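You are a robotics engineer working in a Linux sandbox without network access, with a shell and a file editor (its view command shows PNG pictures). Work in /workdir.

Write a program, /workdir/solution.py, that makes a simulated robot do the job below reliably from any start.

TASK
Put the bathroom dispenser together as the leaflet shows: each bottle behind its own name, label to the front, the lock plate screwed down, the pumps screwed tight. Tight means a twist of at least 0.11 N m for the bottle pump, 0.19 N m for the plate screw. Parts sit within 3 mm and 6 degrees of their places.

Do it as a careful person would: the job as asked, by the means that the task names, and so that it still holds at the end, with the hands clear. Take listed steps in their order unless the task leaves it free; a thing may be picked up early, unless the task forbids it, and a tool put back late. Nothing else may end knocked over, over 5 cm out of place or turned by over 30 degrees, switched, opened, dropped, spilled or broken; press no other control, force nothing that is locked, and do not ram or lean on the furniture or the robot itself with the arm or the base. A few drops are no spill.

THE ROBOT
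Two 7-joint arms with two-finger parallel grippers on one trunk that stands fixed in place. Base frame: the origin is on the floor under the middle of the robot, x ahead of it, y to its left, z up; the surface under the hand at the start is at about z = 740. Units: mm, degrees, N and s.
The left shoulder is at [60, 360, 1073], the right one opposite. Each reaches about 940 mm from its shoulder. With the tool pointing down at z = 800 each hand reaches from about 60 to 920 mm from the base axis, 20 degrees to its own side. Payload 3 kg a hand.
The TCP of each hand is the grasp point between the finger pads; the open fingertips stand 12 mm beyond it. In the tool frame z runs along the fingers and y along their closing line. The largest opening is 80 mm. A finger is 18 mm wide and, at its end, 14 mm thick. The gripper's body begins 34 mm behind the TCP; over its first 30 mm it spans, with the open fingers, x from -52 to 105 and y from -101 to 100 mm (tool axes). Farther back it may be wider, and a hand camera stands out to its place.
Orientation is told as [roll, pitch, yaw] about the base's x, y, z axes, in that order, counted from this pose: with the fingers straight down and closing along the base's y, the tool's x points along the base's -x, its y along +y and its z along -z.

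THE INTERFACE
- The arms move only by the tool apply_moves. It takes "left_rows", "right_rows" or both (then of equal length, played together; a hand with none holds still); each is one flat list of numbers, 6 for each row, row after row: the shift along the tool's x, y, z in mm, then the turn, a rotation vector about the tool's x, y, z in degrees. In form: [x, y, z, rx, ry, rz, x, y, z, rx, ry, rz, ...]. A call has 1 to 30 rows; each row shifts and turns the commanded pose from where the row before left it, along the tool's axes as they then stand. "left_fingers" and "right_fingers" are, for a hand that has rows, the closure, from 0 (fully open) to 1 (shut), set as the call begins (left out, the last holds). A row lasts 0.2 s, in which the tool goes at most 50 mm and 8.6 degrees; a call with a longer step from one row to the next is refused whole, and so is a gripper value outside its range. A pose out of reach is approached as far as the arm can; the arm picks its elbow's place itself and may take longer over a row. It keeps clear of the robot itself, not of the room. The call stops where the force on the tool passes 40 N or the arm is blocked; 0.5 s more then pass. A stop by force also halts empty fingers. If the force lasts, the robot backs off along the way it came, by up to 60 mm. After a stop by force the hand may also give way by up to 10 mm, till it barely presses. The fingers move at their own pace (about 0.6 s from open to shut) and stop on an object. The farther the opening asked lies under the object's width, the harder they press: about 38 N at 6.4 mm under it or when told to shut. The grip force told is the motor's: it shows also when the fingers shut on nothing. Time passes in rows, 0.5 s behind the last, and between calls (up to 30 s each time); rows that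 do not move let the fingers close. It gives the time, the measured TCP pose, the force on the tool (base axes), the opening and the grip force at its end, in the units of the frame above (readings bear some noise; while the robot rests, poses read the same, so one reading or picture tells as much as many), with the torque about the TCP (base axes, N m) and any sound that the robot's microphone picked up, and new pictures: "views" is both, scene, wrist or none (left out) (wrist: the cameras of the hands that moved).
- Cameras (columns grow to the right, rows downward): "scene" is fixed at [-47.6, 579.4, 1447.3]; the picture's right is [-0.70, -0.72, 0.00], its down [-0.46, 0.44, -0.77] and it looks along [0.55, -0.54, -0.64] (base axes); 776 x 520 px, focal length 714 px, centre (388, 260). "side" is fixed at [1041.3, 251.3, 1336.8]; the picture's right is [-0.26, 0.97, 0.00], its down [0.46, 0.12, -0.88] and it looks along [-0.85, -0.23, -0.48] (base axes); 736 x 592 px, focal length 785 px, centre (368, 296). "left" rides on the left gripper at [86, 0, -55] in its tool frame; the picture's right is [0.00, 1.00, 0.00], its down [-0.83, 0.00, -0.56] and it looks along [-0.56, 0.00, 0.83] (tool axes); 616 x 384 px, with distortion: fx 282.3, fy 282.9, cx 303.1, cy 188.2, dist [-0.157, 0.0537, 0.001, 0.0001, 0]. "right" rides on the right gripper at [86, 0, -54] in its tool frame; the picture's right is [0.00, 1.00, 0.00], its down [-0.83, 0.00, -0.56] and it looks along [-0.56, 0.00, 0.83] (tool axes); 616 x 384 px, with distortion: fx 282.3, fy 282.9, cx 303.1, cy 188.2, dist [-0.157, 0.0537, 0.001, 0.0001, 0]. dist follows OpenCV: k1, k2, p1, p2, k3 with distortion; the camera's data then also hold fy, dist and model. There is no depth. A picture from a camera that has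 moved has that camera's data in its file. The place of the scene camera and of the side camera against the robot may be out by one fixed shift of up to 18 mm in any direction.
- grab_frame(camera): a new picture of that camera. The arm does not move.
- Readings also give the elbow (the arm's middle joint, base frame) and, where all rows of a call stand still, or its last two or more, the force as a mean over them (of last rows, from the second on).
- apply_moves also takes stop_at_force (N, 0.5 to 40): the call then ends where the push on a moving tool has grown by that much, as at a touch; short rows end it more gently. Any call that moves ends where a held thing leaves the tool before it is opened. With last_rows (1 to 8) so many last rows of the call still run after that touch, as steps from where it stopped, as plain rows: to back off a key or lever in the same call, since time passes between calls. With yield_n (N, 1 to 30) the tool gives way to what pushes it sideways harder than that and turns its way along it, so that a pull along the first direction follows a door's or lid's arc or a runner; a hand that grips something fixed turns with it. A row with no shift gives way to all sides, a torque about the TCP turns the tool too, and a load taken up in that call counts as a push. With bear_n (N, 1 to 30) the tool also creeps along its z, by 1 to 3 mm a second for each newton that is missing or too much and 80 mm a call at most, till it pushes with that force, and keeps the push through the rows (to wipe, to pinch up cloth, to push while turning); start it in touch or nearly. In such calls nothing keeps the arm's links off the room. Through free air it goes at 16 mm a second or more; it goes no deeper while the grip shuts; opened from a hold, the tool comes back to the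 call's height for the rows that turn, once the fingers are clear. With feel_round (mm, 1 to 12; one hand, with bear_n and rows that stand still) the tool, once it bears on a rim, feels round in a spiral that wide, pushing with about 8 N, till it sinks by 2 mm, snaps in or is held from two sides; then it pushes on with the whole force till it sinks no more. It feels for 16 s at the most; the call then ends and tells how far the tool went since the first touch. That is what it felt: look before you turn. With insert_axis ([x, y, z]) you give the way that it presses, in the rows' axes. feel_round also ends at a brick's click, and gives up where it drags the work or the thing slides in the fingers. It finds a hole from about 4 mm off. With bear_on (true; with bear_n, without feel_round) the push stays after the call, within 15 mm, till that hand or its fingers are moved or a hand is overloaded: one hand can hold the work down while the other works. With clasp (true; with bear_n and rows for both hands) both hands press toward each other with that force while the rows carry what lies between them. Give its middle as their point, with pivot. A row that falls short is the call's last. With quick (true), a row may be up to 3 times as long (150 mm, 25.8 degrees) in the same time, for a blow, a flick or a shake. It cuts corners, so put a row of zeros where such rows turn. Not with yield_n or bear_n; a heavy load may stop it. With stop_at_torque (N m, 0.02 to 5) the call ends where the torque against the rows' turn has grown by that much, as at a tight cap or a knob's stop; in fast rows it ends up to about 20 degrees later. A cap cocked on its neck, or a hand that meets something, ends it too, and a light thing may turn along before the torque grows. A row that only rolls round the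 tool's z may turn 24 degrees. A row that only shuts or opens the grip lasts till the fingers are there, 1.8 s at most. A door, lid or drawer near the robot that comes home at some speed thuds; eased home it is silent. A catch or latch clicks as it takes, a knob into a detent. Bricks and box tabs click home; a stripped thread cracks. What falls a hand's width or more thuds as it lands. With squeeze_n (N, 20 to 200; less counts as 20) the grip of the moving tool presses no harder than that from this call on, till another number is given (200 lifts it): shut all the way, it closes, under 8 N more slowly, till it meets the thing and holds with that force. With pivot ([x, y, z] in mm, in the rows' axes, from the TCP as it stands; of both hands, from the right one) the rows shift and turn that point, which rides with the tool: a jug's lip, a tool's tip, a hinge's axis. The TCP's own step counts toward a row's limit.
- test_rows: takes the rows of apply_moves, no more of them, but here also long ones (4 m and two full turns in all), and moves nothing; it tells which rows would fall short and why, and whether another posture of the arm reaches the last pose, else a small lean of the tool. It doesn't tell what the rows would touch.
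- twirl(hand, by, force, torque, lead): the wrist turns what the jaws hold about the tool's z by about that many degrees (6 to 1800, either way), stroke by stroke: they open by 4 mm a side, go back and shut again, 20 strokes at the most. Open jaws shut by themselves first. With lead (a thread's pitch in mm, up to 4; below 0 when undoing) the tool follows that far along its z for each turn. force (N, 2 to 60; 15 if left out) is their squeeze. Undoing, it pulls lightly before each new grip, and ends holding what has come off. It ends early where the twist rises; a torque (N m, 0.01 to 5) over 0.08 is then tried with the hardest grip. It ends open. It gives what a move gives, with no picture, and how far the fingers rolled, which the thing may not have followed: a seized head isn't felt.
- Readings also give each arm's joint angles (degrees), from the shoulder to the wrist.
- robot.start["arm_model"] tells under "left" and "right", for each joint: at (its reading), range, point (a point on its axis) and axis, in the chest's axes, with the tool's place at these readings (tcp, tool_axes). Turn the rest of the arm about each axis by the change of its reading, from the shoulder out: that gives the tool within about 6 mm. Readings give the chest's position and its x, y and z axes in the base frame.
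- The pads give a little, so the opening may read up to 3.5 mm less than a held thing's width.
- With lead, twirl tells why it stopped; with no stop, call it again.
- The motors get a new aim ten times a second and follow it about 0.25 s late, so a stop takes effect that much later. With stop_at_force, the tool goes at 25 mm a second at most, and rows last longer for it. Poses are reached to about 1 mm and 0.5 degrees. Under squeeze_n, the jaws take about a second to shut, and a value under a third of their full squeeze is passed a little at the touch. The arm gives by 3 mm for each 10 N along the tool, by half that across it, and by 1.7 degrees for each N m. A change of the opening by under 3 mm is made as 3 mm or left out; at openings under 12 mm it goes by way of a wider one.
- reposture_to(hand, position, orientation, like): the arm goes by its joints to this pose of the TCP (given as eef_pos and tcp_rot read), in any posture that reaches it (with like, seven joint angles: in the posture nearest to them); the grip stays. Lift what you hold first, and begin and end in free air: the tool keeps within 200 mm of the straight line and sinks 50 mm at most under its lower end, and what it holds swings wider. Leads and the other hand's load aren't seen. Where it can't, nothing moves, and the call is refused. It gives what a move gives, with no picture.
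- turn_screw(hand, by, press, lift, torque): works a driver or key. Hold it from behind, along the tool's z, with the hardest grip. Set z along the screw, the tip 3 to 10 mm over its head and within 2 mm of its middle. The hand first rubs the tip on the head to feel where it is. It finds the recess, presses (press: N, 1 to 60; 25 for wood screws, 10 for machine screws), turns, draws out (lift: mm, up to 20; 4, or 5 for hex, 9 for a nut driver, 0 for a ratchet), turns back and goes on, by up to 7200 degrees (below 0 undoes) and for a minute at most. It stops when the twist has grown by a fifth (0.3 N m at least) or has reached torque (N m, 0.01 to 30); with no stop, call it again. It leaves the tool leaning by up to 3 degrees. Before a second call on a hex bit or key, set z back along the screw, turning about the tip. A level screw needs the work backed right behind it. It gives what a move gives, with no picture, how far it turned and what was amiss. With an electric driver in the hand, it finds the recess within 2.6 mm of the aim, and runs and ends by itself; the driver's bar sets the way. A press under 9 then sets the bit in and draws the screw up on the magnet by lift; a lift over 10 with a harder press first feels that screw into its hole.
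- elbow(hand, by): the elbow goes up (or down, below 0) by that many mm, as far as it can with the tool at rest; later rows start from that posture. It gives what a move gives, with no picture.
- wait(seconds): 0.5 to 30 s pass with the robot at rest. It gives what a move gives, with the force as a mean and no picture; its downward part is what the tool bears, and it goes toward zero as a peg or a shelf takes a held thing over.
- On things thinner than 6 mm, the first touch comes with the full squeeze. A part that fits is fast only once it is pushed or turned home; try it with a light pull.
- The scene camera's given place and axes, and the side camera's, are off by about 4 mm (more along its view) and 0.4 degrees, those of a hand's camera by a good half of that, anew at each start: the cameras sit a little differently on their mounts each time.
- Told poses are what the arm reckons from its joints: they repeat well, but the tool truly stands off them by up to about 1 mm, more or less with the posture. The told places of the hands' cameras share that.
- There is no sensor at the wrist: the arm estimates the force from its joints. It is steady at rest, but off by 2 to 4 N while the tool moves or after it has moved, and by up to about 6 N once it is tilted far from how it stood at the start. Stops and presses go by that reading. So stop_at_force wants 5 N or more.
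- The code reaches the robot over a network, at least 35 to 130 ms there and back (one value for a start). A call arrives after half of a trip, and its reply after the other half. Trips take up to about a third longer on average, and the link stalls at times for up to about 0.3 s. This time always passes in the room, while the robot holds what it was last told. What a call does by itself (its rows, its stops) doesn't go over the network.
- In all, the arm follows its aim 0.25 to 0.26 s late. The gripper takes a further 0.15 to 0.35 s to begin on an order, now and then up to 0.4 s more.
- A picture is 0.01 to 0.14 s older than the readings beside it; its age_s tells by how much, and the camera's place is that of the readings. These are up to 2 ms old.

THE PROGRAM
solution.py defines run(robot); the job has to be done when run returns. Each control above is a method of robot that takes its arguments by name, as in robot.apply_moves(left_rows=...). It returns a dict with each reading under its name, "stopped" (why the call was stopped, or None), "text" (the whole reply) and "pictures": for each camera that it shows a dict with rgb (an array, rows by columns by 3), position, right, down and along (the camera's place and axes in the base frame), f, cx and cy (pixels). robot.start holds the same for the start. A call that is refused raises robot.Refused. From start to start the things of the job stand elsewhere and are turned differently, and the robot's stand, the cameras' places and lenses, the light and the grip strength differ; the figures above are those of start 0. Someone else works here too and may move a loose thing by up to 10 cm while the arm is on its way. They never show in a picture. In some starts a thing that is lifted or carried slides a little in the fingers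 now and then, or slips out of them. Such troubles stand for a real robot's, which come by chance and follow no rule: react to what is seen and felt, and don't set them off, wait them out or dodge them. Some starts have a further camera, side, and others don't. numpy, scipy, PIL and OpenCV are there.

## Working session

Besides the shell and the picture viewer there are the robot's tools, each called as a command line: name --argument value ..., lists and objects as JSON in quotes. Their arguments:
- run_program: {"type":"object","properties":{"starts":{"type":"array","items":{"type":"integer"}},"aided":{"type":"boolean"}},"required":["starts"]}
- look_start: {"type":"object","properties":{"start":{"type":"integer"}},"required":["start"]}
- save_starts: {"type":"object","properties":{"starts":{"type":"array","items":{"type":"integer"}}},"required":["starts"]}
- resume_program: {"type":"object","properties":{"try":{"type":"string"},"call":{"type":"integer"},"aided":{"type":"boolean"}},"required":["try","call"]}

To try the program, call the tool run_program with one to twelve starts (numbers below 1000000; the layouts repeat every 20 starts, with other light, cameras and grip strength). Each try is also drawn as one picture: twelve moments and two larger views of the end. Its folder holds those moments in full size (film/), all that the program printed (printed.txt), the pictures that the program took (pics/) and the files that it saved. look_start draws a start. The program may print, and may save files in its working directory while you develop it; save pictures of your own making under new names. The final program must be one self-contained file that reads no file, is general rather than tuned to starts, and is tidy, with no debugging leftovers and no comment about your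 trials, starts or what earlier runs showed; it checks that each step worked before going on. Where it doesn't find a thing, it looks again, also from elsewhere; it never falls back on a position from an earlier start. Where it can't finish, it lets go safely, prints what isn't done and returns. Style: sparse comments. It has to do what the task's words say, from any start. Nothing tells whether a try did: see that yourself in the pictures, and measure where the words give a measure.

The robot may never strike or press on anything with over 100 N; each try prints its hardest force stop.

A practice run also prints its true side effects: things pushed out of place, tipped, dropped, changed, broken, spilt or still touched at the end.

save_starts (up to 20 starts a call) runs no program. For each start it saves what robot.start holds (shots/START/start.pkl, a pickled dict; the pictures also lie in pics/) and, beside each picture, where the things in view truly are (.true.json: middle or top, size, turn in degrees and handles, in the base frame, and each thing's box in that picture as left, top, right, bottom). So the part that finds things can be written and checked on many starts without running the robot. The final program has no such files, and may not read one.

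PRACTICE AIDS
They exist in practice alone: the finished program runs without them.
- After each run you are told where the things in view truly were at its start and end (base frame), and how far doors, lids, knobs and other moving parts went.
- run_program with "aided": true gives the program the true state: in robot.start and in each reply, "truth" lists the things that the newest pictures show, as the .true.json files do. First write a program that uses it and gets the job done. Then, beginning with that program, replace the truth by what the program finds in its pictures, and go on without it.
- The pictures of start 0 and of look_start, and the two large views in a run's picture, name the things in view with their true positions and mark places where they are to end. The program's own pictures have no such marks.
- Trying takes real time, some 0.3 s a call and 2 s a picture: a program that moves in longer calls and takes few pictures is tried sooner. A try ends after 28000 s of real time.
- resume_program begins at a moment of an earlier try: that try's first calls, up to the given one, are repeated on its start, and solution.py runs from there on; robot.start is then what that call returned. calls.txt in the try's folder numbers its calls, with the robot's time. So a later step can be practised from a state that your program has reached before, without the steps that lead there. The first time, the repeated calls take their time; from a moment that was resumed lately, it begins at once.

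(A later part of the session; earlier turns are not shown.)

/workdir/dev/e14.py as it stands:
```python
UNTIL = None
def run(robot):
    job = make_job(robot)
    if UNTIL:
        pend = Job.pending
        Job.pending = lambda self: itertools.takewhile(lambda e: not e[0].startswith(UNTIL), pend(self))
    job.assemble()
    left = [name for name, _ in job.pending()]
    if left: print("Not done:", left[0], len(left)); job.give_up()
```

```bash
cd /workdir; ps aux --sort=-%cpu | head -5 | cut -c1-150; grep -v "settle\| view " runs/074_start119/log.txt | cut -c1-150 | head -40; ls -l --time-style=full-iso runs/074_start119/log.txt runs/074_start119/v175.png runs/073_start117/log.txt
```

```text
USER       PID %CPU %MEM    VSZ   RSS TTY      STAT START   TIME COMMAND
root         1  0.4  0.4  70100 16960 ?        S<Ll Dec27   8:30 /process_api --firecracker-init --addr 0.0.0.0:2024 --max-ws-buffer-size 32768 --bloc
root      2487  0.3  0.0      0     0 ?        I    Dec28   5:12 [kdamond.0]
root        15  0.0  0.0      0     0 ?        I    Dec27   0:14 [rcu_preempt]
 ===== put a pump on the shower gel bottle call 963
 # set_pump shower gel bottle call 963
   plan pump ('0.19', 'right', 'yaw 0') 0.1s
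   plan pump None 0.0s
 # find pump call 963
1722   fit pump       m0.43 v175 [ 456.8 -354.6  862.8] yaw 0.0 tilt 0.0 d [-1.2  0.5  0. ] 0.0  | err  -1.7  -0.6 -11.7 tyaw -11 tilt 5
1722   fit pump       m0.44 v175 [ 456.9 -354.5  862.8] yaw 0.0 tilt 0.0 d [-1.   0.5  0. ] 0.0  | err  -1.6  -0.5 -11.7 tyaw -11 tilt 5
1726   fit pump       m0.27 v176 [ 456.  -354.8  862.8] yaw 0.0 tilt 0.0 d [-2.   0.2  0. ] 0.0  | err  -2.5  -0.8 -11.7 tyaw -11 tilt 5
1726   fit pump       m0.43 v176 [ 449.3 -347.1  862.8] yaw 0.0 tilt 0.0 d [-8.6  8.   0. ] 0.0  | err  -9.2   6.9 -11.7 tyaw -11 tilt 5
1740 # spot pump   call 973
1740   fit pump       m0.26 v177,178,179 [ 456.4 -353.7  862.8] yaw 0.0 tilt 0.0 d [-1.7  0.9  0. ] 0.0  | err  -2.1   0.3 -11.7 tyaw -11 tilt 5
1740   fit pump       m0.85 v177,178,179 [ 454.7 -354.4  874.2] yaw -9.7 tilt 5.7 d [-3.3  0.2  5.4] 11.3  | err   0.2  -0.2  -0.7 tyaw -11 tilt 5
1745   fit pump       m1.00 v180 [ 454.9 -354.2  874.2] yaw -9.7 tilt 5.7 d [0.1 0.2 0. ] 0.0  | err   0.3   0.0  -0.7 tyaw -11 tilt 5
1751   fit pump       m0.83 v181,182 [ 454.9 -354.4  874.2] yaw -9.7 tilt 5.7 d [-0.  -0.2  0. ] 0.0  | err   0.3  -0.2  -0.7 tyaw -11 tilt 5
1751 @ lag -0.2 | err   0.3  -0.2  -0.7 tyaw -11 tilt 5
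1751 # fetch pump  call 979
1751   plan pump ('1.05', 'right', 'yaw -10') 0.1s
1751 # pick pump  call 979
1755   fit pump       m0.90 v183 [ 454.9 -354.6  874.2] yaw -9.9 tilt 5.7 d [ 0.  -0.2  0. ] 0.0  | err   0.3  -0.5  -0.7 tyaw -11 tilt 5
1757   fit pump       m0.78 v184 [ 454.9 -354.7  874.2] yaw -9.9 tilt 5.7 d [ 0.1 -0.   0. ] 0.0  | err   0.4  -0.5  -0.7 tyaw -11 tilt 5
1761   sink -> False r [ 455.4 -354.4  873.6] [-0.7, -5.7, -9.7] F [0.9, 0.3, -0.1] Tz 0.16 w 49.8
1762   shut w 32.3
1762   close_on -> None r [ 455.3 -354.5  873.6] [-0.2, -5.8, -9.8] F [1.0, 1.0, -0.7] Tz 0.09 w 32.3
1765   is_caught -> False r [ 455.4 -354.9  879.5] [-0.2, -5.7, -9.8] F [0.4, 1.2, -0.8] Tz 0.01 w 32.3
1766 # hover   call 990
1766   low way [ 455.  -354.7  981.9] [ 551.1 -185.   982.1] [ 551.1 -185.  1057.6] [ 611.7 -150.  1057.6] [ 611.7 -150.  1023.1]
1773   fit pump       m0.49 v185 [ 611.8 -149.  1023.1] yaw -0.2 tilt 0.2 d [ 0.7 -0.  -0.1] 0.1 HELD | err   1.3   0.1  -0.4 tyaw 0 tilt 2
1773   fit pump       m0.70 v185 [ 613.1 -148.8 1021.9] yaw -0.2 tilt 1.4 d [ 1.9  0.2 -1.3] 1.3 HELD | err   1.6   0.6  -1.5 tyaw 0 tilt 2
1773   fit shower gel m1.00 v185 [ 611.4 -150.6  761.8] yaw -0.2 tilt 0.0 d [ 0.1 -0.6  0. ] 0.1  | err  -0.6   0.4  -0.2 tyaw 0 tilt 0
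1777   fit pump       m0.75 v186 [ 611.1 -150.8 1013.6] yaw -0.2 tilt 0.4 d [ 0.1  0.1 -0. ] 0.2 HELD | err   1.9   1.0  -1.9 tyaw 0 tilt 1
1777   fit shower gel m0.98 v186 [ 611.5 -150.4  761.8] yaw 0.5 tilt 0.0 d [0.1 0.1 0. ] 0.7  | err  -0.5   0.6  -0.2 tyaw 0 tilt 0
1784   sink -> False r [ 610.1 -150.2  910.7] [-0.9, -1.3, 0.6] F [0.1, -0.3, 1.1] Tz 0.21 w 32.3
1785    >> stopped in row 5 (right hand): the force on the tool changed by as much as was asked; the commanded pose now lies on the row's lin
1785   sink -> True r [ 610.3 -150.2  909.6] [-1.0, -1.6, 0.6] F [-0.1, 0.4, -0.7] Tz 0.1 w 32.3
1785   lower -> 3.7 r [ 610.3 -150.2  909.6] [-1.0, -1.6, 0.6] F [-0.1, 0.4, -0.7] Tz 0.1 w 32.3
1788    >> the right tool went since the first touch: [0.1, 0.1, -5.7]
1788    >> stopped in row 2 (right hand): it sank and bears again, or is held from two sides; the commanded pose is now the measured one
1789    >> stopped in row 5 (right hand): the force on the tool changed by as much as was asked; the commanded pose now lies on the row's lin
1789   sink -> True r [ 611.  -149.7  903.7] [-0.9, -1.1, 0.6] F [0.5, 0.3, 1.4] Tz 0.12 w 32.3
1789   lower -> -2.2 r [ 611.  -149.7  903.7] [-0.9, -1.1, 0.6] F [0.5, 0.3, 1.4] Tz 0.12 w 32.3
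-rw-r--r-- 1 agent agent   8538 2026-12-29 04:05:33.765847606 +0000 runs/073_start117/log.txt
-rw-r--r-- 1 agent agent   6080 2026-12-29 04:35:24.874317387 +0000 runs/074_start119/log.txt
-rw-r--r-- 1 agent agent 379501 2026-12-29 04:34:09.662314638 +0000 runs/074_start119/v175.png
```

```bash
cd /workdir; for d in runs/072* runs/069*; do echo $(basename $d) $(stat -c %y $d/v001.png | cut -c12-19) $(stat -c %y $d/log.txt | cut -c12-19) $(tail -1 $d/log.txt | cut -c1-5); done
```

```text
072_start110 02:29:04 02:59:38 1645
072_start111 02:29:03 03:00:38 1672
072_start112 02:30:19 03:00:20 1626
072_start113 02:29:03 03:05:58 2026
072_start114 02:29:44 02:58:54 1592
072_start115 02:29:41 02:58:24 1613
072_start116 02:29:42 02:55:52 1435
072_start117 02:29:33 02:48:31 1063
072_start118 02:29:02 03:01:35 1686
072_start119 02:30:13 03:33:13 3508
069_start100 00:26:48 01:30:34 2555
069_start101 00:27:06 01:07:28 2164
069_start102 00:27:02 00:59:06 1712
069_start103 00:27:21 00:57:47 1695
069_start104 00:27:06 00:59:00 1761
069_start105 00:26:49 00:54:53 1444
069_start106 00:26:47 00:58:21 1698
069_start107 00:27:02 00:56:31 1573
069_start108 00:26:48 00:57:46 1620
069_start109 00:27:17 00:55:05 1435
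```

```bash
cd /workdir; (cat dev/e14.py; echo "TRIES = 8") > dev/e21.py; dev/mk.sh dev/src/dbg.py dev/e21.py; (timeout 250 python dev/mock.py 0 7 2>&1 | tail -8 | cut -c1-160 &) ; timeout 250 python dev/mock.py 10 19 2>&1 | tail -8 | cut -c1-160
```

```text
3006 solution.py
L0 (428, 50) 29s lotion:r4.1 shampo:r2.9 lock p:r0.6 shower:l0.1 screw:r3.4 screw:r4.3 screwd:l0.5 pump:r0.0 pump:l0.6 pump:l0.9
     start_screw: right load hits stands -0; hand_over: hands near 13; set_pump: right load hits stands -6; set_pump: left load hits stands -6
L7 (428, -100) 29s lotion:r0.4 shampo:r0.7 lock p:r1.0 shower:l0.4 screw:r3.9 screw:r3.8 screwd:l1.1 pump:r0.0 pump:l2.9 pump:r1.4
     start_screw: right load hits stands -0; hand_over: hands near 13; set_pump: right load hits stands -6; set_pump: left load hits stands -6
src:234: UserWarning: Gimbal lock detected. Setting third angle to zero since it is not possible to uniquely determine all angles.
L10 (428, -50) 30s lotion:r0.6 shampo:r1.1 lock p:r0.8 shower:l0.2 screw:r8.0 screw:r0.9 screw:l5.9 screw:r5.0 screwd:l0.9 pump:r0.0 pump:l1.1 pump:r1.5
     start_screw: right load hits lock plate -2; hand_over: hands near 13; set_pump: right load hits stands -6; set_pump: left load hits stands -6
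L19 (528, -150) 29s lotion:r1.2 shampo:l0.3 lock p:r0.6 shower:l0.6 screw:r3.6 screw:r3.3 screwd:l1.2 pump:r0.0 pump:r0.2 pump:r0.0
     start_screw: right load hits stands -0; hand_over: hands near 13; set_pump: right load hits stands -6
```

run_program --starts '[120,121,122,123,124,125,126,127,128,129,130,131]' --aided true

```text
start 120: the program ran to its end; ended at 1956 s after 1082 calls; force stops 0; side effects: none; picture: runs/075_start120/film.png
truly, at the start (base frame, mm): shampoo dispenser bottle middle [353.0, 350.0, 817.0], turned -90.0 degrees; shower gel dispenser bottle middle [498.0, 340.0, 817.0], turned -90.0 degrees; lotion dispenser bottle middle [431.0, 248.0, 817.0], turned 115.0 degrees; lock plate middle [408.0, 50.0, 764.0], turned -90.0 degrees; bottle pump middle [351.0, -155.0, 823.0], turned -90.0 degrees; bottle pump middle [391.0, -191.0, 764.0], turned 63.0 degrees; bottle pump middle [501.0, -145.0, 765.0], turned -65.0 degrees; plate screw middle [328.0, 195.0, 762.0], turned -90.0 degrees; plate screw middle [328.0, 135.0, 762.0], turned -90.0 degrees; dispenser leaflet middle [690.0, 59.0, 873.0], turned -90.0 degrees; dispenser holder middle [513.0, 50.0, 811.0], turned -90.0 degrees; dispenser job board middle [428.0, 50.0, 800.0], turned -90.0 degrees
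truly, at the end (base frame, mm): shampoo dispenser bottle middle [513.0, 123.0, 829.0], turned -91.0 degrees; shower gel dispenser bottle middle [512.0, 53.0, 829.0], turned -91.0 degrees; lotion dispenser bottle middle [512.0, -17.0, 829.0], turned -91.0 degrees; lock plate middle [513.0, 53.0, 875.0], turned -90.0 degrees; bottle pump middle [506.0, -17.0, 860.0], turned -91.0 degrees; bottle pump middle [506.0, 123.0, 860.0], turned -92.0 degrees; bottle pump middle [506.0, 53.0, 860.0], turned -90.0 degrees; plate screw middle [513.0, 175.0, 873.0], turned 122.0 degrees; plate screw middle [512.0, -69.0, 873.0], turned 90.0 degrees; dispenser leaflet middle [690.0, 59.0, 873.0], turned -90.0 degrees; dispenser holder middle [512.0, 53.0, 811.0], turned -90.0 degrees; dispenser job board middle [428.0, 50.0, 800.0], turned -90.0 degrees; cross screwdriver middle [329.0, -10.0, 765.0], turned -90.0 degrees
Could not put a pump on the shower gel bottle: the pump was not gripped well.

start 121: the program ran to its end; ended at 1500 s after 874 calls; force stops 0; side effects: none; picture: runs/075_start121/film.png
truly, at the start (base frame, mm): shampoo dispenser bottle middle [353.0, 200.0, 817.0], turned -90.0 degrees; shower gel dispenser bottle middle [498.0, 190.0, 817.0], turned -90.0 degrees; lotion dispenser bottle middle [431.0, 123.0, 817.0], turned 102.0 degrees; lock plate middle [408.0, -100.0, 764.0], turned -90.0 degrees; bottle pump middle [351.0, -305.0, 823.0], turned -90.0 degrees; bottle pump middle [391.0, -395.0, 823.0], turned -90.0 degrees; bottle pump middle [481.0, -325.0, 823.0], turned -90.0 degrees; plate screw middle [328.0, 45.0, 762.0], turned -90.0 degrees; plate screw middle [328.0, -15.0, 762.0], turned -90.0 degrees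; dispenser leaflet middle [685.0, -100.0, 873.0], turned -90.0 degrees; dispenser holder middle [513.0, -100.0, 811.0], turned -90.0 degrees; dispenser job board middle [428.0, -100.0, 800.0], turned -90.0 degrees; cross screwdriver middle [328.0, -160.0, 765.0], turned -90.0 degrees
truly, at the end (base frame, mm): shampoo dispenser bottle middle [512.0, -30.0, 829.0], turned -91.0 degrees; shower gel dispenser bottle middle [512.0, -100.0, 829.0], turned -91.0 degrees; lotion dispenser bottle middle [512.0, -170.0, 829.0], turned -91.0 degrees; lock plate middle [512.0, -99.0, 875.0], turned -90.0 degrees; bottle pump middle [505.0, -100.0, 860.0], turned -90.0 degrees; bottle pump middle [505.0, -30.0, 860.0], turned -90.0 degrees; bottle pump middle [505.0, -170.0, 860.0], turned -91.0 degrees; plate screw middle [512.0, 22.0, 873.0], turned 100.0 degrees; plate screw middle [512.0, -222.0, 873.0], turned 98.0 degrees; dispenser leaflet middle [685.0, -100.0, 873.0], turned -90.0 degrees; dispenser holder middle [512.0, -100.0, 811.0], turned -90.0 degrees; dispenser job board middle [428.0, -100.0, 800.0], turned -90.0 degrees; cross screwdriver middle [329.0, -160.0, 765.0], turned -90.0 degrees

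start 122: the program ran to its end; ended at 1521 s after 915 calls; force stops 0; side effects: none; picture: runs/075_start122/film.png
truly, at the start (base frame, mm): shampoo dispenser bottle middle [303.0, 200.0, 817.0], turned -90.0 degrees; shower gel dispenser bottle middle [434.0, 210.0, 817.0], turned 135.0 degrees; lotion dispenser bottle middle [355.0, 97.0, 817.0], turned -70.0 degrees; lock plate middle [358.0, -100.0, 764.0], turned -90.0 degrees; bottle pump middle [301.0, -305.0, 823.0], turned -90.0 degrees; bottle pump middle [341.0, -395.0, 823.0], turned -90.0 degrees; bottle pump middle [431.0, -325.0, 823.0], turned -90.0 degrees; plate screw middle [278.0, 45.0, 762.0], turned -90.0 degrees; plate screw middle [278.0, -15.0, 762.0], turned -90.0 degrees; dispenser leaflet middle [635.0, -100.0, 873.0], turned -90.0 degrees; dispenser holder middle [463.0, -100.0, 811.0], turned -90.0 degrees; dispenser job board middle [378.0, -100.0, 800.0], turned -90.0 degrees
truly, at the end (base frame, mm): shampoo dispenser bottle middle [462.0, -30.0, 829.0], turned -91.0 degrees; shower gel dispenser bottle middle [462.0, -100.0, 829.0], turned -91.0 degrees; lotion dispenser bottle middle [462.0, -170.0, 829.0], turned -91.0 degrees; lock plate middle [463.0, -100.0, 875.0], turned -90.0 degrees; bottle pump middle [455.0, -100.0, 860.0], turned -91.0 degrees; bottle pump middle [455.0, -30.0, 860.0], turned -89.0 degrees; bottle pump middle [455.0, -170.0, 860.0], turned -90.0 degrees; plate screw middle [462.0, 22.0, 873.0], turned 93.0 degrees; plate screw middle [462.0, -222.0, 873.0], turned 109.0 degrees; dispenser leaflet middle [635.0, -100.0, 873.0], turned -90.0 degrees; dispenser holder middle [462.0, -100.0, 811.0], turned -90.0 degrees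; dispenser job board middle [378.0, -100.0, 800.0], turned -90.0 degrees; cross screwdriver middle [277.0, -161.0, 765.0], turned -89.0 degrees

start 123: the program ran to its end; ended at 1685 s after 1033 calls; force stops 0; side effects: none; picture: runs/075_start123/film.png
truly, at the start (base frame, mm): shampoo dispenser bottle middle [294.0, 212.0, 817.0], turned -7.0 degrees; shower gel dispenser bottle middle [454.0, 183.0, 817.0], turned -35.0 degrees; lotion dispenser bottle middle [368.0, 155.0, 817.0], turned -90.0 degrees; lock plate middle [358.0, -50.0, 764.0], turned -90.0 degrees; bottle pump middle [301.0, -255.0, 823.0], turned -90.0 degrees; bottle pump middle [341.0, -345.0, 823.0], turned -90.0 degrees; bottle pump middle [431.0, -275.0, 823.0], turned -90.0 degrees; plate screw middle [278.0, 95.0, 762.0], turned -90.0 degrees; plate screw middle [278.0, 35.0, 762.0], turned -90.0 degrees; dispenser leaflet middle [640.0, -47.0, 873.0], turned -90.0 degrees; dispenser holder middle [463.0, -50.0, 811.0], turned -90.0 degrees; dispenser job board middle [378.0, -50.0, 800.0], turned -90.0 degrees; cross screwdriver middle [278.0, -110.0, 765.0], turned -90.0 degrees
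truly, at the end (base frame, mm): shampoo dispenser bottle middle [461.0, 19.0, 829.0], turned -91.0 degrees; shower gel dispenser bottle middle [461.0, -51.0, 829.0], turned -91.0 degrees; lotion dispenser bottle middle [461.0, -121.0, 829.0], turned -91.0 degrees; lock plate middle [461.0, -52.0, 875.0], turned -90.0 degrees; bottle pump middle [454.0, -51.0, 860.0], turned -90.0 degrees; bottle pump middle [454.0, 19.0, 860.0], turned -90.0 degrees; bottle pump middle [455.0, -121.0, 860.0], turned -89.0 degrees; plate screw middle [461.0, 71.0, 873.0], turned 101.0 degrees; plate screw middle [462.0, -173.0, 873.0], turned 64.0 degrees; dispenser leaflet middle [640.0, -47.0, 873.0], turned -90.0 degrees; dispenser holder middle [461.0, -51.0, 811.0], turned -90.0 degrees; dispenser job board middle [378.0, -50.0, 800.0], turned -90.0 degrees; cross screwdriver middle [279.0, -110.0, 765.0], turned -89.0 degrees
Could not put in the left screw: the screw does not come to rest in its place.
Could not put in the left screw: the screw's head does not show where it should.

start 124: the program ran to its end; ended at 919 s after 613 calls; force stops 0; side effects: none; picture: runs/075_start124/film.png
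truly, at the start (base frame, mm): shampoo dispenser bottle middle [303.0, 300.0, 817.0], turned -90.0 degrees; shower gel dispenser bottle middle [455.0, 308.0, 817.0], turned -112.0 degrees; lotion dispenser bottle middle [356.0, 224.0, 817.0], turned 163.0 degrees; lock plate middle [358.0, 0.0, 764.0], turned -90.0 degrees; bottle pump middle [301.0, -205.0, 823.0], turned -90.0 degrees; bottle pump middle [345.0, -266.0, 764.0], turned -79.0 degrees; bottle pump middle [431.0, -225.0, 823.0], turned -90.0 degrees; plate screw middle [263.0, 207.0, 753.0], turned 87.0 degrees; plate screw middle [278.0, 85.0, 762.0], turned -90.0 degrees; dispenser leaflet middle [640.0, -24.0, 873.0], turned -91.0 degrees; dispenser holder middle [463.0, 0.0, 811.0], turned -90.0 degrees; dispenser job board middle [378.0, 0.0, 800.0], turned -90.0 degrees; cross screwdriver middle [278.0, -60.0, 765.0], turned -90.0 degrees
truly, at the end (base frame, mm): shampoo dispenser bottle middle [458.0, 71.0, 829.0], turned -90.0 degrees; shower gel dispenser bottle middle [458.0, 1.0, 829.0], turned -90.0 degrees; lotion dispenser bottle middle [457.0, -68.0, 829.0], turned -90.0 degrees; lock plate middle [457.0, 1.0, 875.0], turned -90.0 degrees; bottle pump middle [301.0, -205.0, 823.0], turned -90.0 degrees; bottle pump middle [345.0, -266.0, 764.0], turned -79.0 degrees; bottle pump middle [431.0, -225.0, 823.0], turned -90.0 degrees; plate screw middle [393.0, 287.0, 758.0], turned 1.0 degrees; plate screw middle [398.0, -85.0, 753.0], turned -98.0 degrees
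Could not put in the right screw: the right arm was stopped: stopped in row 21 (right hand): the held thing left the tool; the commanded pose is now the measured one.
Could not put in the right screw: the screw does not find the hole in the plate.
Could not put in the right screw: the screw does not find the hole in the plate.
Could not take stock: the right arm was stopped: stopped in row 12 (left hand): the held thing left the tool; the commanded pose is now the measured one.
Could not put in the right screw: the screw was not gripped well.
Could not put in the right screw: no hand can get at the screw.
Could not put in the right screw: no hand can get at the screw.
Could not put in the right screw: no hand can get at the screw.
Could not put in the right screw: the screw is not where it was.
Not done: put in the right screw 15

start 125: the program ran to its end; ended at 2084 s after 1228 calls; force stops 0; side effects: none; picture: runs/075_start125/film.png
truly, at the start (base frame, mm): shampoo dispenser bottle middle [386.0, 278.0, 817.0], turned -65.0 degrees; shower gel dispenser bottle middle [548.0, 290.0, 817.0], turned -90.0 degrees; lotion dispenser bottle middle [468.0, 205.0, 817.0], turned -90.0 degrees; lock plate middle [458.0, 0.0, 764.0], turned -90.0 degrees; bottle pump middle [401.0, -205.0, 823.0], turned -90.0 degrees; bottle pump middle [441.0, -295.0, 823.0], turned -90.0 degrees; bottle pump middle [531.0, -225.0, 823.0], turned -90.0 degrees; plate screw middle [378.0, 145.0, 762.0], turned -90.0 degrees; plate screw middle [378.0, 85.0, 762.0], turned -90.0 degrees; dispenser leaflet middle [738.0, 17.0, 873.0], turned -91.0 degrees; dispenser holder middle [563.0, 0.0, 811.0], turned -90.0 degrees; cross screwdriver middle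 [378.0, -60.0, 765.0], turned -90.0 degrees; dispenser job board middle [478.0, 0.0, 800.0], turned -90.0 degrees
truly, at the end (base frame, mm): shampoo dispenser bottle middle [559.0, 70.0, 829.0], turned -91.0 degrees; shower gel dispenser bottle middle [559.0, 0.0, 829.0], turned -91.0 degrees; lotion dispenser bottle middle [561.0, -70.0, 829.0], turned -89.0 degrees; lock plate middle [559.0, 0.0, 875.0], turned -89.0 degrees; bottle pump middle [553.0, 0.0, 860.0], turned -91.0 degrees; bottle pump middle [552.0, 70.0, 860.0], turned -89.0 degrees; bottle pump middle [554.0, -71.0, 860.0], turned -89.0 degrees; plate screw middle [561.0, -122.0, 873.0], turned 19.0 degrees; plate screw middle [558.0, 122.0, 873.0], turned -95.0 degrees; dispenser leaflet middle [738.0, 17.0, 873.0], turned -91.0 degrees; dispenser holder middle [559.0, 0.0, 811.0], turned -89.0 degrees; dispenser job board middle [478.0, 0.0, 800.0], turned -90.0 degrees; cross screwdriver middle [373.0, -59.0, 765.0], turned -90.0 degrees
Could not seat the shower gel bottle: the right arm was stopped: stopped in row 3 (right hand): the held thing left the tool; the commanded pose is now the measured one.
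Could not take the lock plate: the right arm was stopped: stopped in row 2 (right hand): the held thing left the tool; the commanded pose is now the measured one.
Could not put in the right screw: the right arm was stopped: stopped in row 16 (right hand): the held thing left the tool; the commanded pose is now the measured one.
Could not put in the left screw: the screw is not where it was.
Could not put a pump on the shower gel bottle: the pump does not come to rest in its place.
Could not put a pump on the shampoo bottle: the right arm was stopped: stopped in row 7 (right hand): the held thing left the tool; the commanded pose is now the measured one.
Could not put a pump on the shampoo bottle: the right arm was stopped: stopped in row 15 (right hand): the held thing left the tool; the commanded pose is now the measured one.

start 126: the program ran to its end; ended at 1433 s after 879 calls; force stops 0; side effects: none; picture: runs/075_start126/film.png
truly, at the start (base frame, mm): shampoo dispenser bottle middle [403.0, 350.0, 817.0], turned -90.0 degrees; shower gel dispenser bottle middle [548.0, 340.0, 817.0], turned -90.0 degrees; lotion dispenser bottle middle [468.0, 255.0, 817.0], turned -90.0 degrees; lock plate middle [458.0, 50.0, 764.0], turned -90.0 degrees; bottle pump middle [401.0, -155.0, 823.0], turned -90.0 degrees; bottle pump middle [441.0, -245.0, 823.0], turned -90.0 degrees; bottle pump middle [531.0, -175.0, 823.0], turned -90.0 degrees; plate screw middle [378.0, 195.0, 762.0], turned -90.0 degrees; plate screw middle [378.0, 135.0, 762.0], turned -90.0 degrees; dispenser leaflet middle [732.0, 8.0, 873.0], turned -90.0 degrees; dispenser holder middle [563.0, 50.0, 811.0], turned -90.0 degrees; dispenser job board middle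 [478.0, 50.0, 800.0], turned -90.0 degrees; cross screwdriver middle [378.0, -10.0, 765.0], turned -90.0 degrees
truly, at the end (base frame, mm): shampoo dispenser bottle middle [563.0, 120.0, 829.0], turned -92.0 degrees; shower gel dispenser bottle middle [563.0, 50.0, 829.0], turned -91.0 degrees; lotion dispenser bottle middle [562.0, -20.0, 829.0], turned -91.0 degrees; lock plate middle [563.0, 50.0, 875.0], turned -91.0 degrees; bottle pump middle [556.0, 50.0, 860.0], turned -92.0 degrees; bottle pump middle [557.0, 120.0, 860.0], turned -91.0 degrees; bottle pump middle [556.0, -20.0, 860.0], turned -91.0 degrees; plate screw middle [564.0, 172.0, 873.0], turned 51.0 degrees; plate screw middle [562.0, -72.0, 873.0], turned 66.0 degrees; dispenser leaflet middle [732.0, 8.0, 873.0], turned -90.0 degrees; dispenser holder middle [563.0, 50.0, 811.0], turned -90.0 degrees; dispenser job board middle [478.0, 50.0, 800.0], turned -90.0 degrees; cross screwdriver middle [378.0, -10.0, 765.0], turned -90.0 degrees

start 127: the program ran to its end; ended at 2312 s after 1302 calls; force stops 1, the hardest at 40 N; side effects: none; picture: runs/075_start127/film.png
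truly, at the start (base frame, mm): shampoo dispenser bottle middle [353.0, 200.0, 817.0], turned -90.0 degrees; shower gel dispenser bottle middle [498.0, 190.0, 817.0], turned -90.0 degrees; lotion dispenser bottle middle [418.0, 105.0, 817.0], turned -90.0 degrees; lock plate middle [408.0, -100.0, 764.0], turned -90.0 degrees; bottle pump middle [351.0, -305.0, 823.0], turned -90.0 degrees; bottle pump middle [404.0, -345.0, 764.0], turned 59.0 degrees; bottle pump middle [481.0, -325.0, 823.0], turned -90.0 degrees; plate screw middle [328.0, 45.0, 762.0], turned -90.0 degrees; plate screw middle [328.0, -15.0, 762.0], turned -90.0 degrees; dispenser leaflet middle [684.0, -82.0, 873.0], turned -91.0 degrees; dispenser holder middle [513.0, -100.0, 811.0], turned -90.0 degrees; cross screwdriver middle [328.0, -160.0, 765.0], turned -90.0 degrees; dispenser job board middle [428.0, -100.0, 800.0], turned -90.0 degrees
truly, at the end (base frame, mm): shampoo dispenser bottle middle [510.0, -30.0, 829.0], turned -91.0 degrees; shower gel dispenser bottle middle [511.0, -100.0, 829.0], turned -90.0 degrees; lotion dispenser bottle middle [511.0, -169.0, 829.0], turned -90.0 degrees; lock plate middle [510.0, -100.0, 875.0], turned -90.0 degrees; bottle pump middle [504.0, -100.0, 860.0], turned -89.0 degrees; bottle pump middle [504.0, -29.0, 860.0], turned -92.0 degrees; bottle pump middle [504.0, -169.0, 860.0], turned -89.0 degrees; plate screw middle [510.0, 22.0, 873.0], turned 106.0 degrees; plate screw middle [511.0, -222.0, 873.0], turned 70.0 degrees; dispenser leaflet middle [684.0, -82.0, 873.0], turned -91.0 degrees; dispenser holder middle [511.0, -100.0, 811.0], turned -90.0 degrees; dispenser job board middle [428.0, -100.0, 800.0], turned -90.0 degrees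; cross screwdriver middle [329.0, -161.0, 765.0], turned -90.0 degrees
Could not put the screwdriver back: the right arm was stopped: stopped in row 20 (right hand): the held thing left the tool; the commanded pose is now the measured one.
Could not put a pump on the shampoo bottle: the pump was not gripped well.
Could not put a pump on the shampoo bottle: no hand can get at the pump.
Could not put a pump on the shampoo bottle: the pump was not gripped well.
Could not tighten the pump on the shampoo bottle: it got tight at the wrong angle.

start 128: the program ran to its end; ended at 1846 s after 1033 calls; force stops 2, the hardest at 40 N; side effects: none; picture: runs/075_start128/film.png
truly, at the start (base frame, mm): shampoo dispenser bottle middle [403.0, 250.0, 817.0], turned -90.0 degrees; shower gel dispenser bottle middle [548.0, 240.0, 817.0], turned -90.0 degrees; lotion dispenser bottle middle [468.0, 155.0, 817.0], turned -90.0 degrees; lock plate middle [458.0, -50.0, 764.0], turned -90.0 degrees; bottle pump middle [401.0, -255.0, 823.0], turned -90.0 degrees; bottle pump middle [458.0, -322.0, 764.0], turned -166.0 degrees; bottle pump middle [531.0, -275.0, 823.0], turned -90.0 degrees; plate screw middle [378.0, 95.0, 762.0], turned -90.0 degrees; plate screw middle [378.0, 35.0, 762.0], turned -90.0 degrees; dispenser leaflet middle [735.0, -50.0, 873.0], turned -90.0 degrees; dispenser holder middle [563.0, -50.0, 811.0], turned -90.0 degrees
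truly, at the end (base frame, mm): shampoo dispenser bottle middle [564.0, 21.0, 829.0], turned -91.0 degrees; shower gel dispenser bottle middle [564.0, -49.0, 829.0], turned -91.0 degrees; lotion dispenser bottle middle [563.0, -119.0, 829.0], turned -91.0 degrees; lock plate middle [563.0, -49.0, 875.0], turned -90.0 degrees; bottle pump middle [557.0, -49.0, 860.0], turned -90.0 degrees; bottle pump middle [557.0, 21.0, 860.0], turned -90.0 degrees; bottle pump middle [557.0, -119.0, 860.0], turned -89.0 degrees; plate screw middle [564.0, 73.0, 873.0], turned 106.0 degrees; plate screw middle [563.0, -171.0, 873.0], turned 118.0 degrees; dispenser leaflet middle [735.0, -50.0, 873.0], turned -90.0 degrees; dispenser holder middle [564.0, -49.0, 811.0], turned -90.0 degrees; dispenser job board middle [479.0, -50.0, 800.0], turned -90.0 degrees; cross screwdriver middle [378.0, -110.0, 765.0], turned -91.0 degrees
Could not tighten the right screw: the right arm was stopped: stopped in row 25 (right hand): the held thing left the tool; the commanded pose is now the measured one.

start 129: the program ran to its end; ended at 1398 s after 871 calls; force stops 0; side effects: none; picture: runs/075_start129/film.png
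truly, at the start (base frame, mm): shampoo dispenser bottle middle [449.0, 175.0, 817.0], turned 82.0 degrees; shower gel dispenser bottle middle [598.0, 190.0, 817.0], turned -90.0 degrees; lotion dispenser bottle middle [518.0, 105.0, 817.0], turned -90.0 degrees; lock plate middle [508.0, -100.0, 764.0], turned -90.0 degrees; bottle pump middle [451.0, -305.0, 823.0], turned -90.0 degrees; bottle pump middle [491.0, -395.0, 823.0], turned -90.0 degrees; bottle pump middle [581.0, -325.0, 823.0], turned -90.0 degrees; plate screw middle [447.0, 88.0, 754.0], turned -56.0 degrees; plate screw middle [428.0, -15.0, 762.0], turned -90.0 degrees; cross screwdriver middle [428.0, -160.0, 765.0], turned -90.0 degrees; dispenser job board middle [528.0, -100.0, 800.0], turned -90.0 degrees; dispenser holder middle [613.0, -100.0, 811.0], turned -90.0 degrees; dispenser leaflet middle [785.0, -100.0, 873.0], turned -90.0 degrees
truly, at the end (base frame, mm): shampoo dispenser bottle middle [613.0, -30.0, 829.0], turned -92.0 degrees; shower gel dispenser bottle middle [613.0, -100.0, 829.0], turned -92.0 degrees; lotion dispenser bottle middle [612.0, -170.0, 829.0], turned -92.0 degrees; lock plate middle [613.0, -99.0, 875.0], turned -91.0 degrees; bottle pump middle [606.0, -100.0, 860.0], turned -91.0 degrees; bottle pump middle [607.0, -30.0, 860.0], turned -91.0 degrees; bottle pump middle [605.0, -170.0, 860.0], turned -90.0 degrees; plate screw middle [614.0, 22.0, 873.0], turned -17.0 degrees; plate screw middle [612.0, -222.0, 873.0], turned 111.0 degrees; dispenser leaflet middle [785.0, -100.0, 873.0], turned -90.0 degrees; dispenser holder middle [613.0, -100.0, 811.0], turned -91.0 degrees; dispenser job board middle [528.0, -100.0, 800.0], turned -90.0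 degrees; cross screwdriver middle [429.0, -159.0, 765.0], turned -90.0 degrees

start 130: the program ran to its end; ended at 765 s after 365 calls; force stops 0; side effects: none; picture: runs/075_start130/film.png
truly, at the start (base frame, mm): shampoo dispenser bottle middle [366.0, 266.0, 817.0], turned -163.0 degrees; shower gel dispenser bottle middle [498.0, 240.0, 817.0], turned -90.0 degrees; lotion dispenser bottle middle [400.0, 158.0, 817.0], turned -26.0 degrees; lock plate middle [408.0, -50.0, 764.0], turned -90.0 degrees; bottle pump middle [351.0, -255.0, 823.0], turned -90.0 degrees; bottle pump middle [395.0, -316.0, 764.0], turned -94.0 degrees; bottle pump middle [481.0, -275.0, 823.0], turned -90.0 degrees; plate screw middle [338.0, 137.0, 753.0], turned 128.0 degrees; plate screw middle [354.0, 50.0, 753.0], turned 142.0 degrees; dispenser leaflet middle [685.0, -50.0, 873.0], turned -90.0 degrees; dispenser holder middle [513.0, -50.0, 811.0], turned -90.0 degrees; dispenser job board middle [428.0, -50.0, 800.0], turned -90.0 degrees; cross screwdriver middle [328.0, -110.0, 765.0], turned -90.0 degrees
truly, at the end (base frame, mm): shampoo dispenser bottle middle [513.0, 20.0, 829.0], turned -90.0 degrees; shower gel dispenser bottle middle [498.0, 240.0, 817.0], turned -90.0 degrees; lotion dispenser bottle middle [513.0, -119.0, 829.0], turned -90.0 degrees; lock plate middle [437.0, -289.0, 758.0], turned -89.0 degrees; bottle pump middle [351.0, -255.0, 823.0], turned -90.0 degrees; bottle pump middle [382.0, -311.0, 761.0], turned -57.0 degrees; bottle pump middle [481.0, -275.0, 823.0], turned -90.0 degrees; plate screw middle [338.0, 137.0, 753.0], turned 128.0 degrees; plate screw middle [354.0, 50.0, 753.0], turned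 142.0 degrees
Could not seat the shower gel bottle: the right arm was stopped: stopped in row 11 (right hand): the held thing left the tool; the commanded pose is now the measured one.
Could not take the lock plate: no hand can get at the lock plate.
Could not take the lock plate: no hand can get at the lock plate.
Could not take the lock plate: no hand can get at the lock plate.
Could not take the lock plate: no hand can get at the lock plate.
Could not take the lock plate: no hand can get at the lock plate.
Could not take the lock plate: no hand can get at the lock plate.
Could not take the lock plate: no hand can get at the lock plate.
Could not take the lock plate: no hand can get at the lock plate.
Not done: take the lock plate 18

start 131: the program ran to its end; ended at 1600 s after 967 calls; force stops 0; side effects: none; picture: runs/075_start131/film.png
truly, at the start (base frame, mm): shampoo dispenser bottle middle [407.0, 184.0, 817.0], turned 38.0 degrees; shower gel dispenser bottle middle [568.0, 206.0, 817.0], turned -123.0 degrees; lotion dispenser bottle middle [468.0, 105.0, 817.0], turned -90.0 degrees; lock plate middle [458.0, -100.0, 764.0], turned -90.0 degrees; bottle pump middle [401.0, -305.0, 823.0], turned -90.0 degrees; bottle pump middle [463.0, -365.0, 764.0], turned 90.0 degrees; bottle pump middle [531.0, -325.0, 823.0], turned -90.0 degrees; plate screw middle [378.0, 45.0, 762.0], turned -90.0 degrees; plate screw middle [378.0, -15.0, 762.0], turned -90.0 degrees; dispenser leaflet middle [739.0, -108.0, 873.0], turned -90.0 degrees; dispenser holder middle [563.0, -100.0, 811.0], turned -90.0 degrees; cross screwdriver middle [378.0, -160.0, 765.0], turned -90.0 degrees; dispenser job board middle [478.0, -100.0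, 800.0], turned -90.0 degrees
truly, at the end (base frame, mm): shampoo dispenser bottle middle [562.0, -30.0, 829.0], turned -91.0 degrees; shower gel dispenser bottle middle [562.0, -100.0, 829.0], turned -91.0 degrees; lotion dispenser bottle middle [562.0, -170.0, 829.0], turned -91.0 degrees; lock plate middle [562.0, -100.0, 875.0], turned -90.0 degrees; bottle pump middle [555.0, -100.0, 860.0], turned -91.0 degrees; bottle pump middle [555.0, -30.0, 860.0], turned -90.0 degrees; bottle pump middle [555.0, -170.0, 860.0], turned -90.0 degrees; plate screw middle [562.0, 22.0, 873.0], turned 135.0 degrees; plate screw middle [562.0, -222.0, 873.0], turned 103.0 degrees; dispenser leaflet middle [739.0, -108.0, 873.0], turned -90.0 degrees; dispenser holder middle [562.0, -100.0, 811.0], turned -90.0 degrees; dispenser job board middle [478.0, -100.0, 800.0], turned -90.0 degrees; cross screwdriver middle [378.0, -161.0, 765.0], turned -90.0 degrees
```

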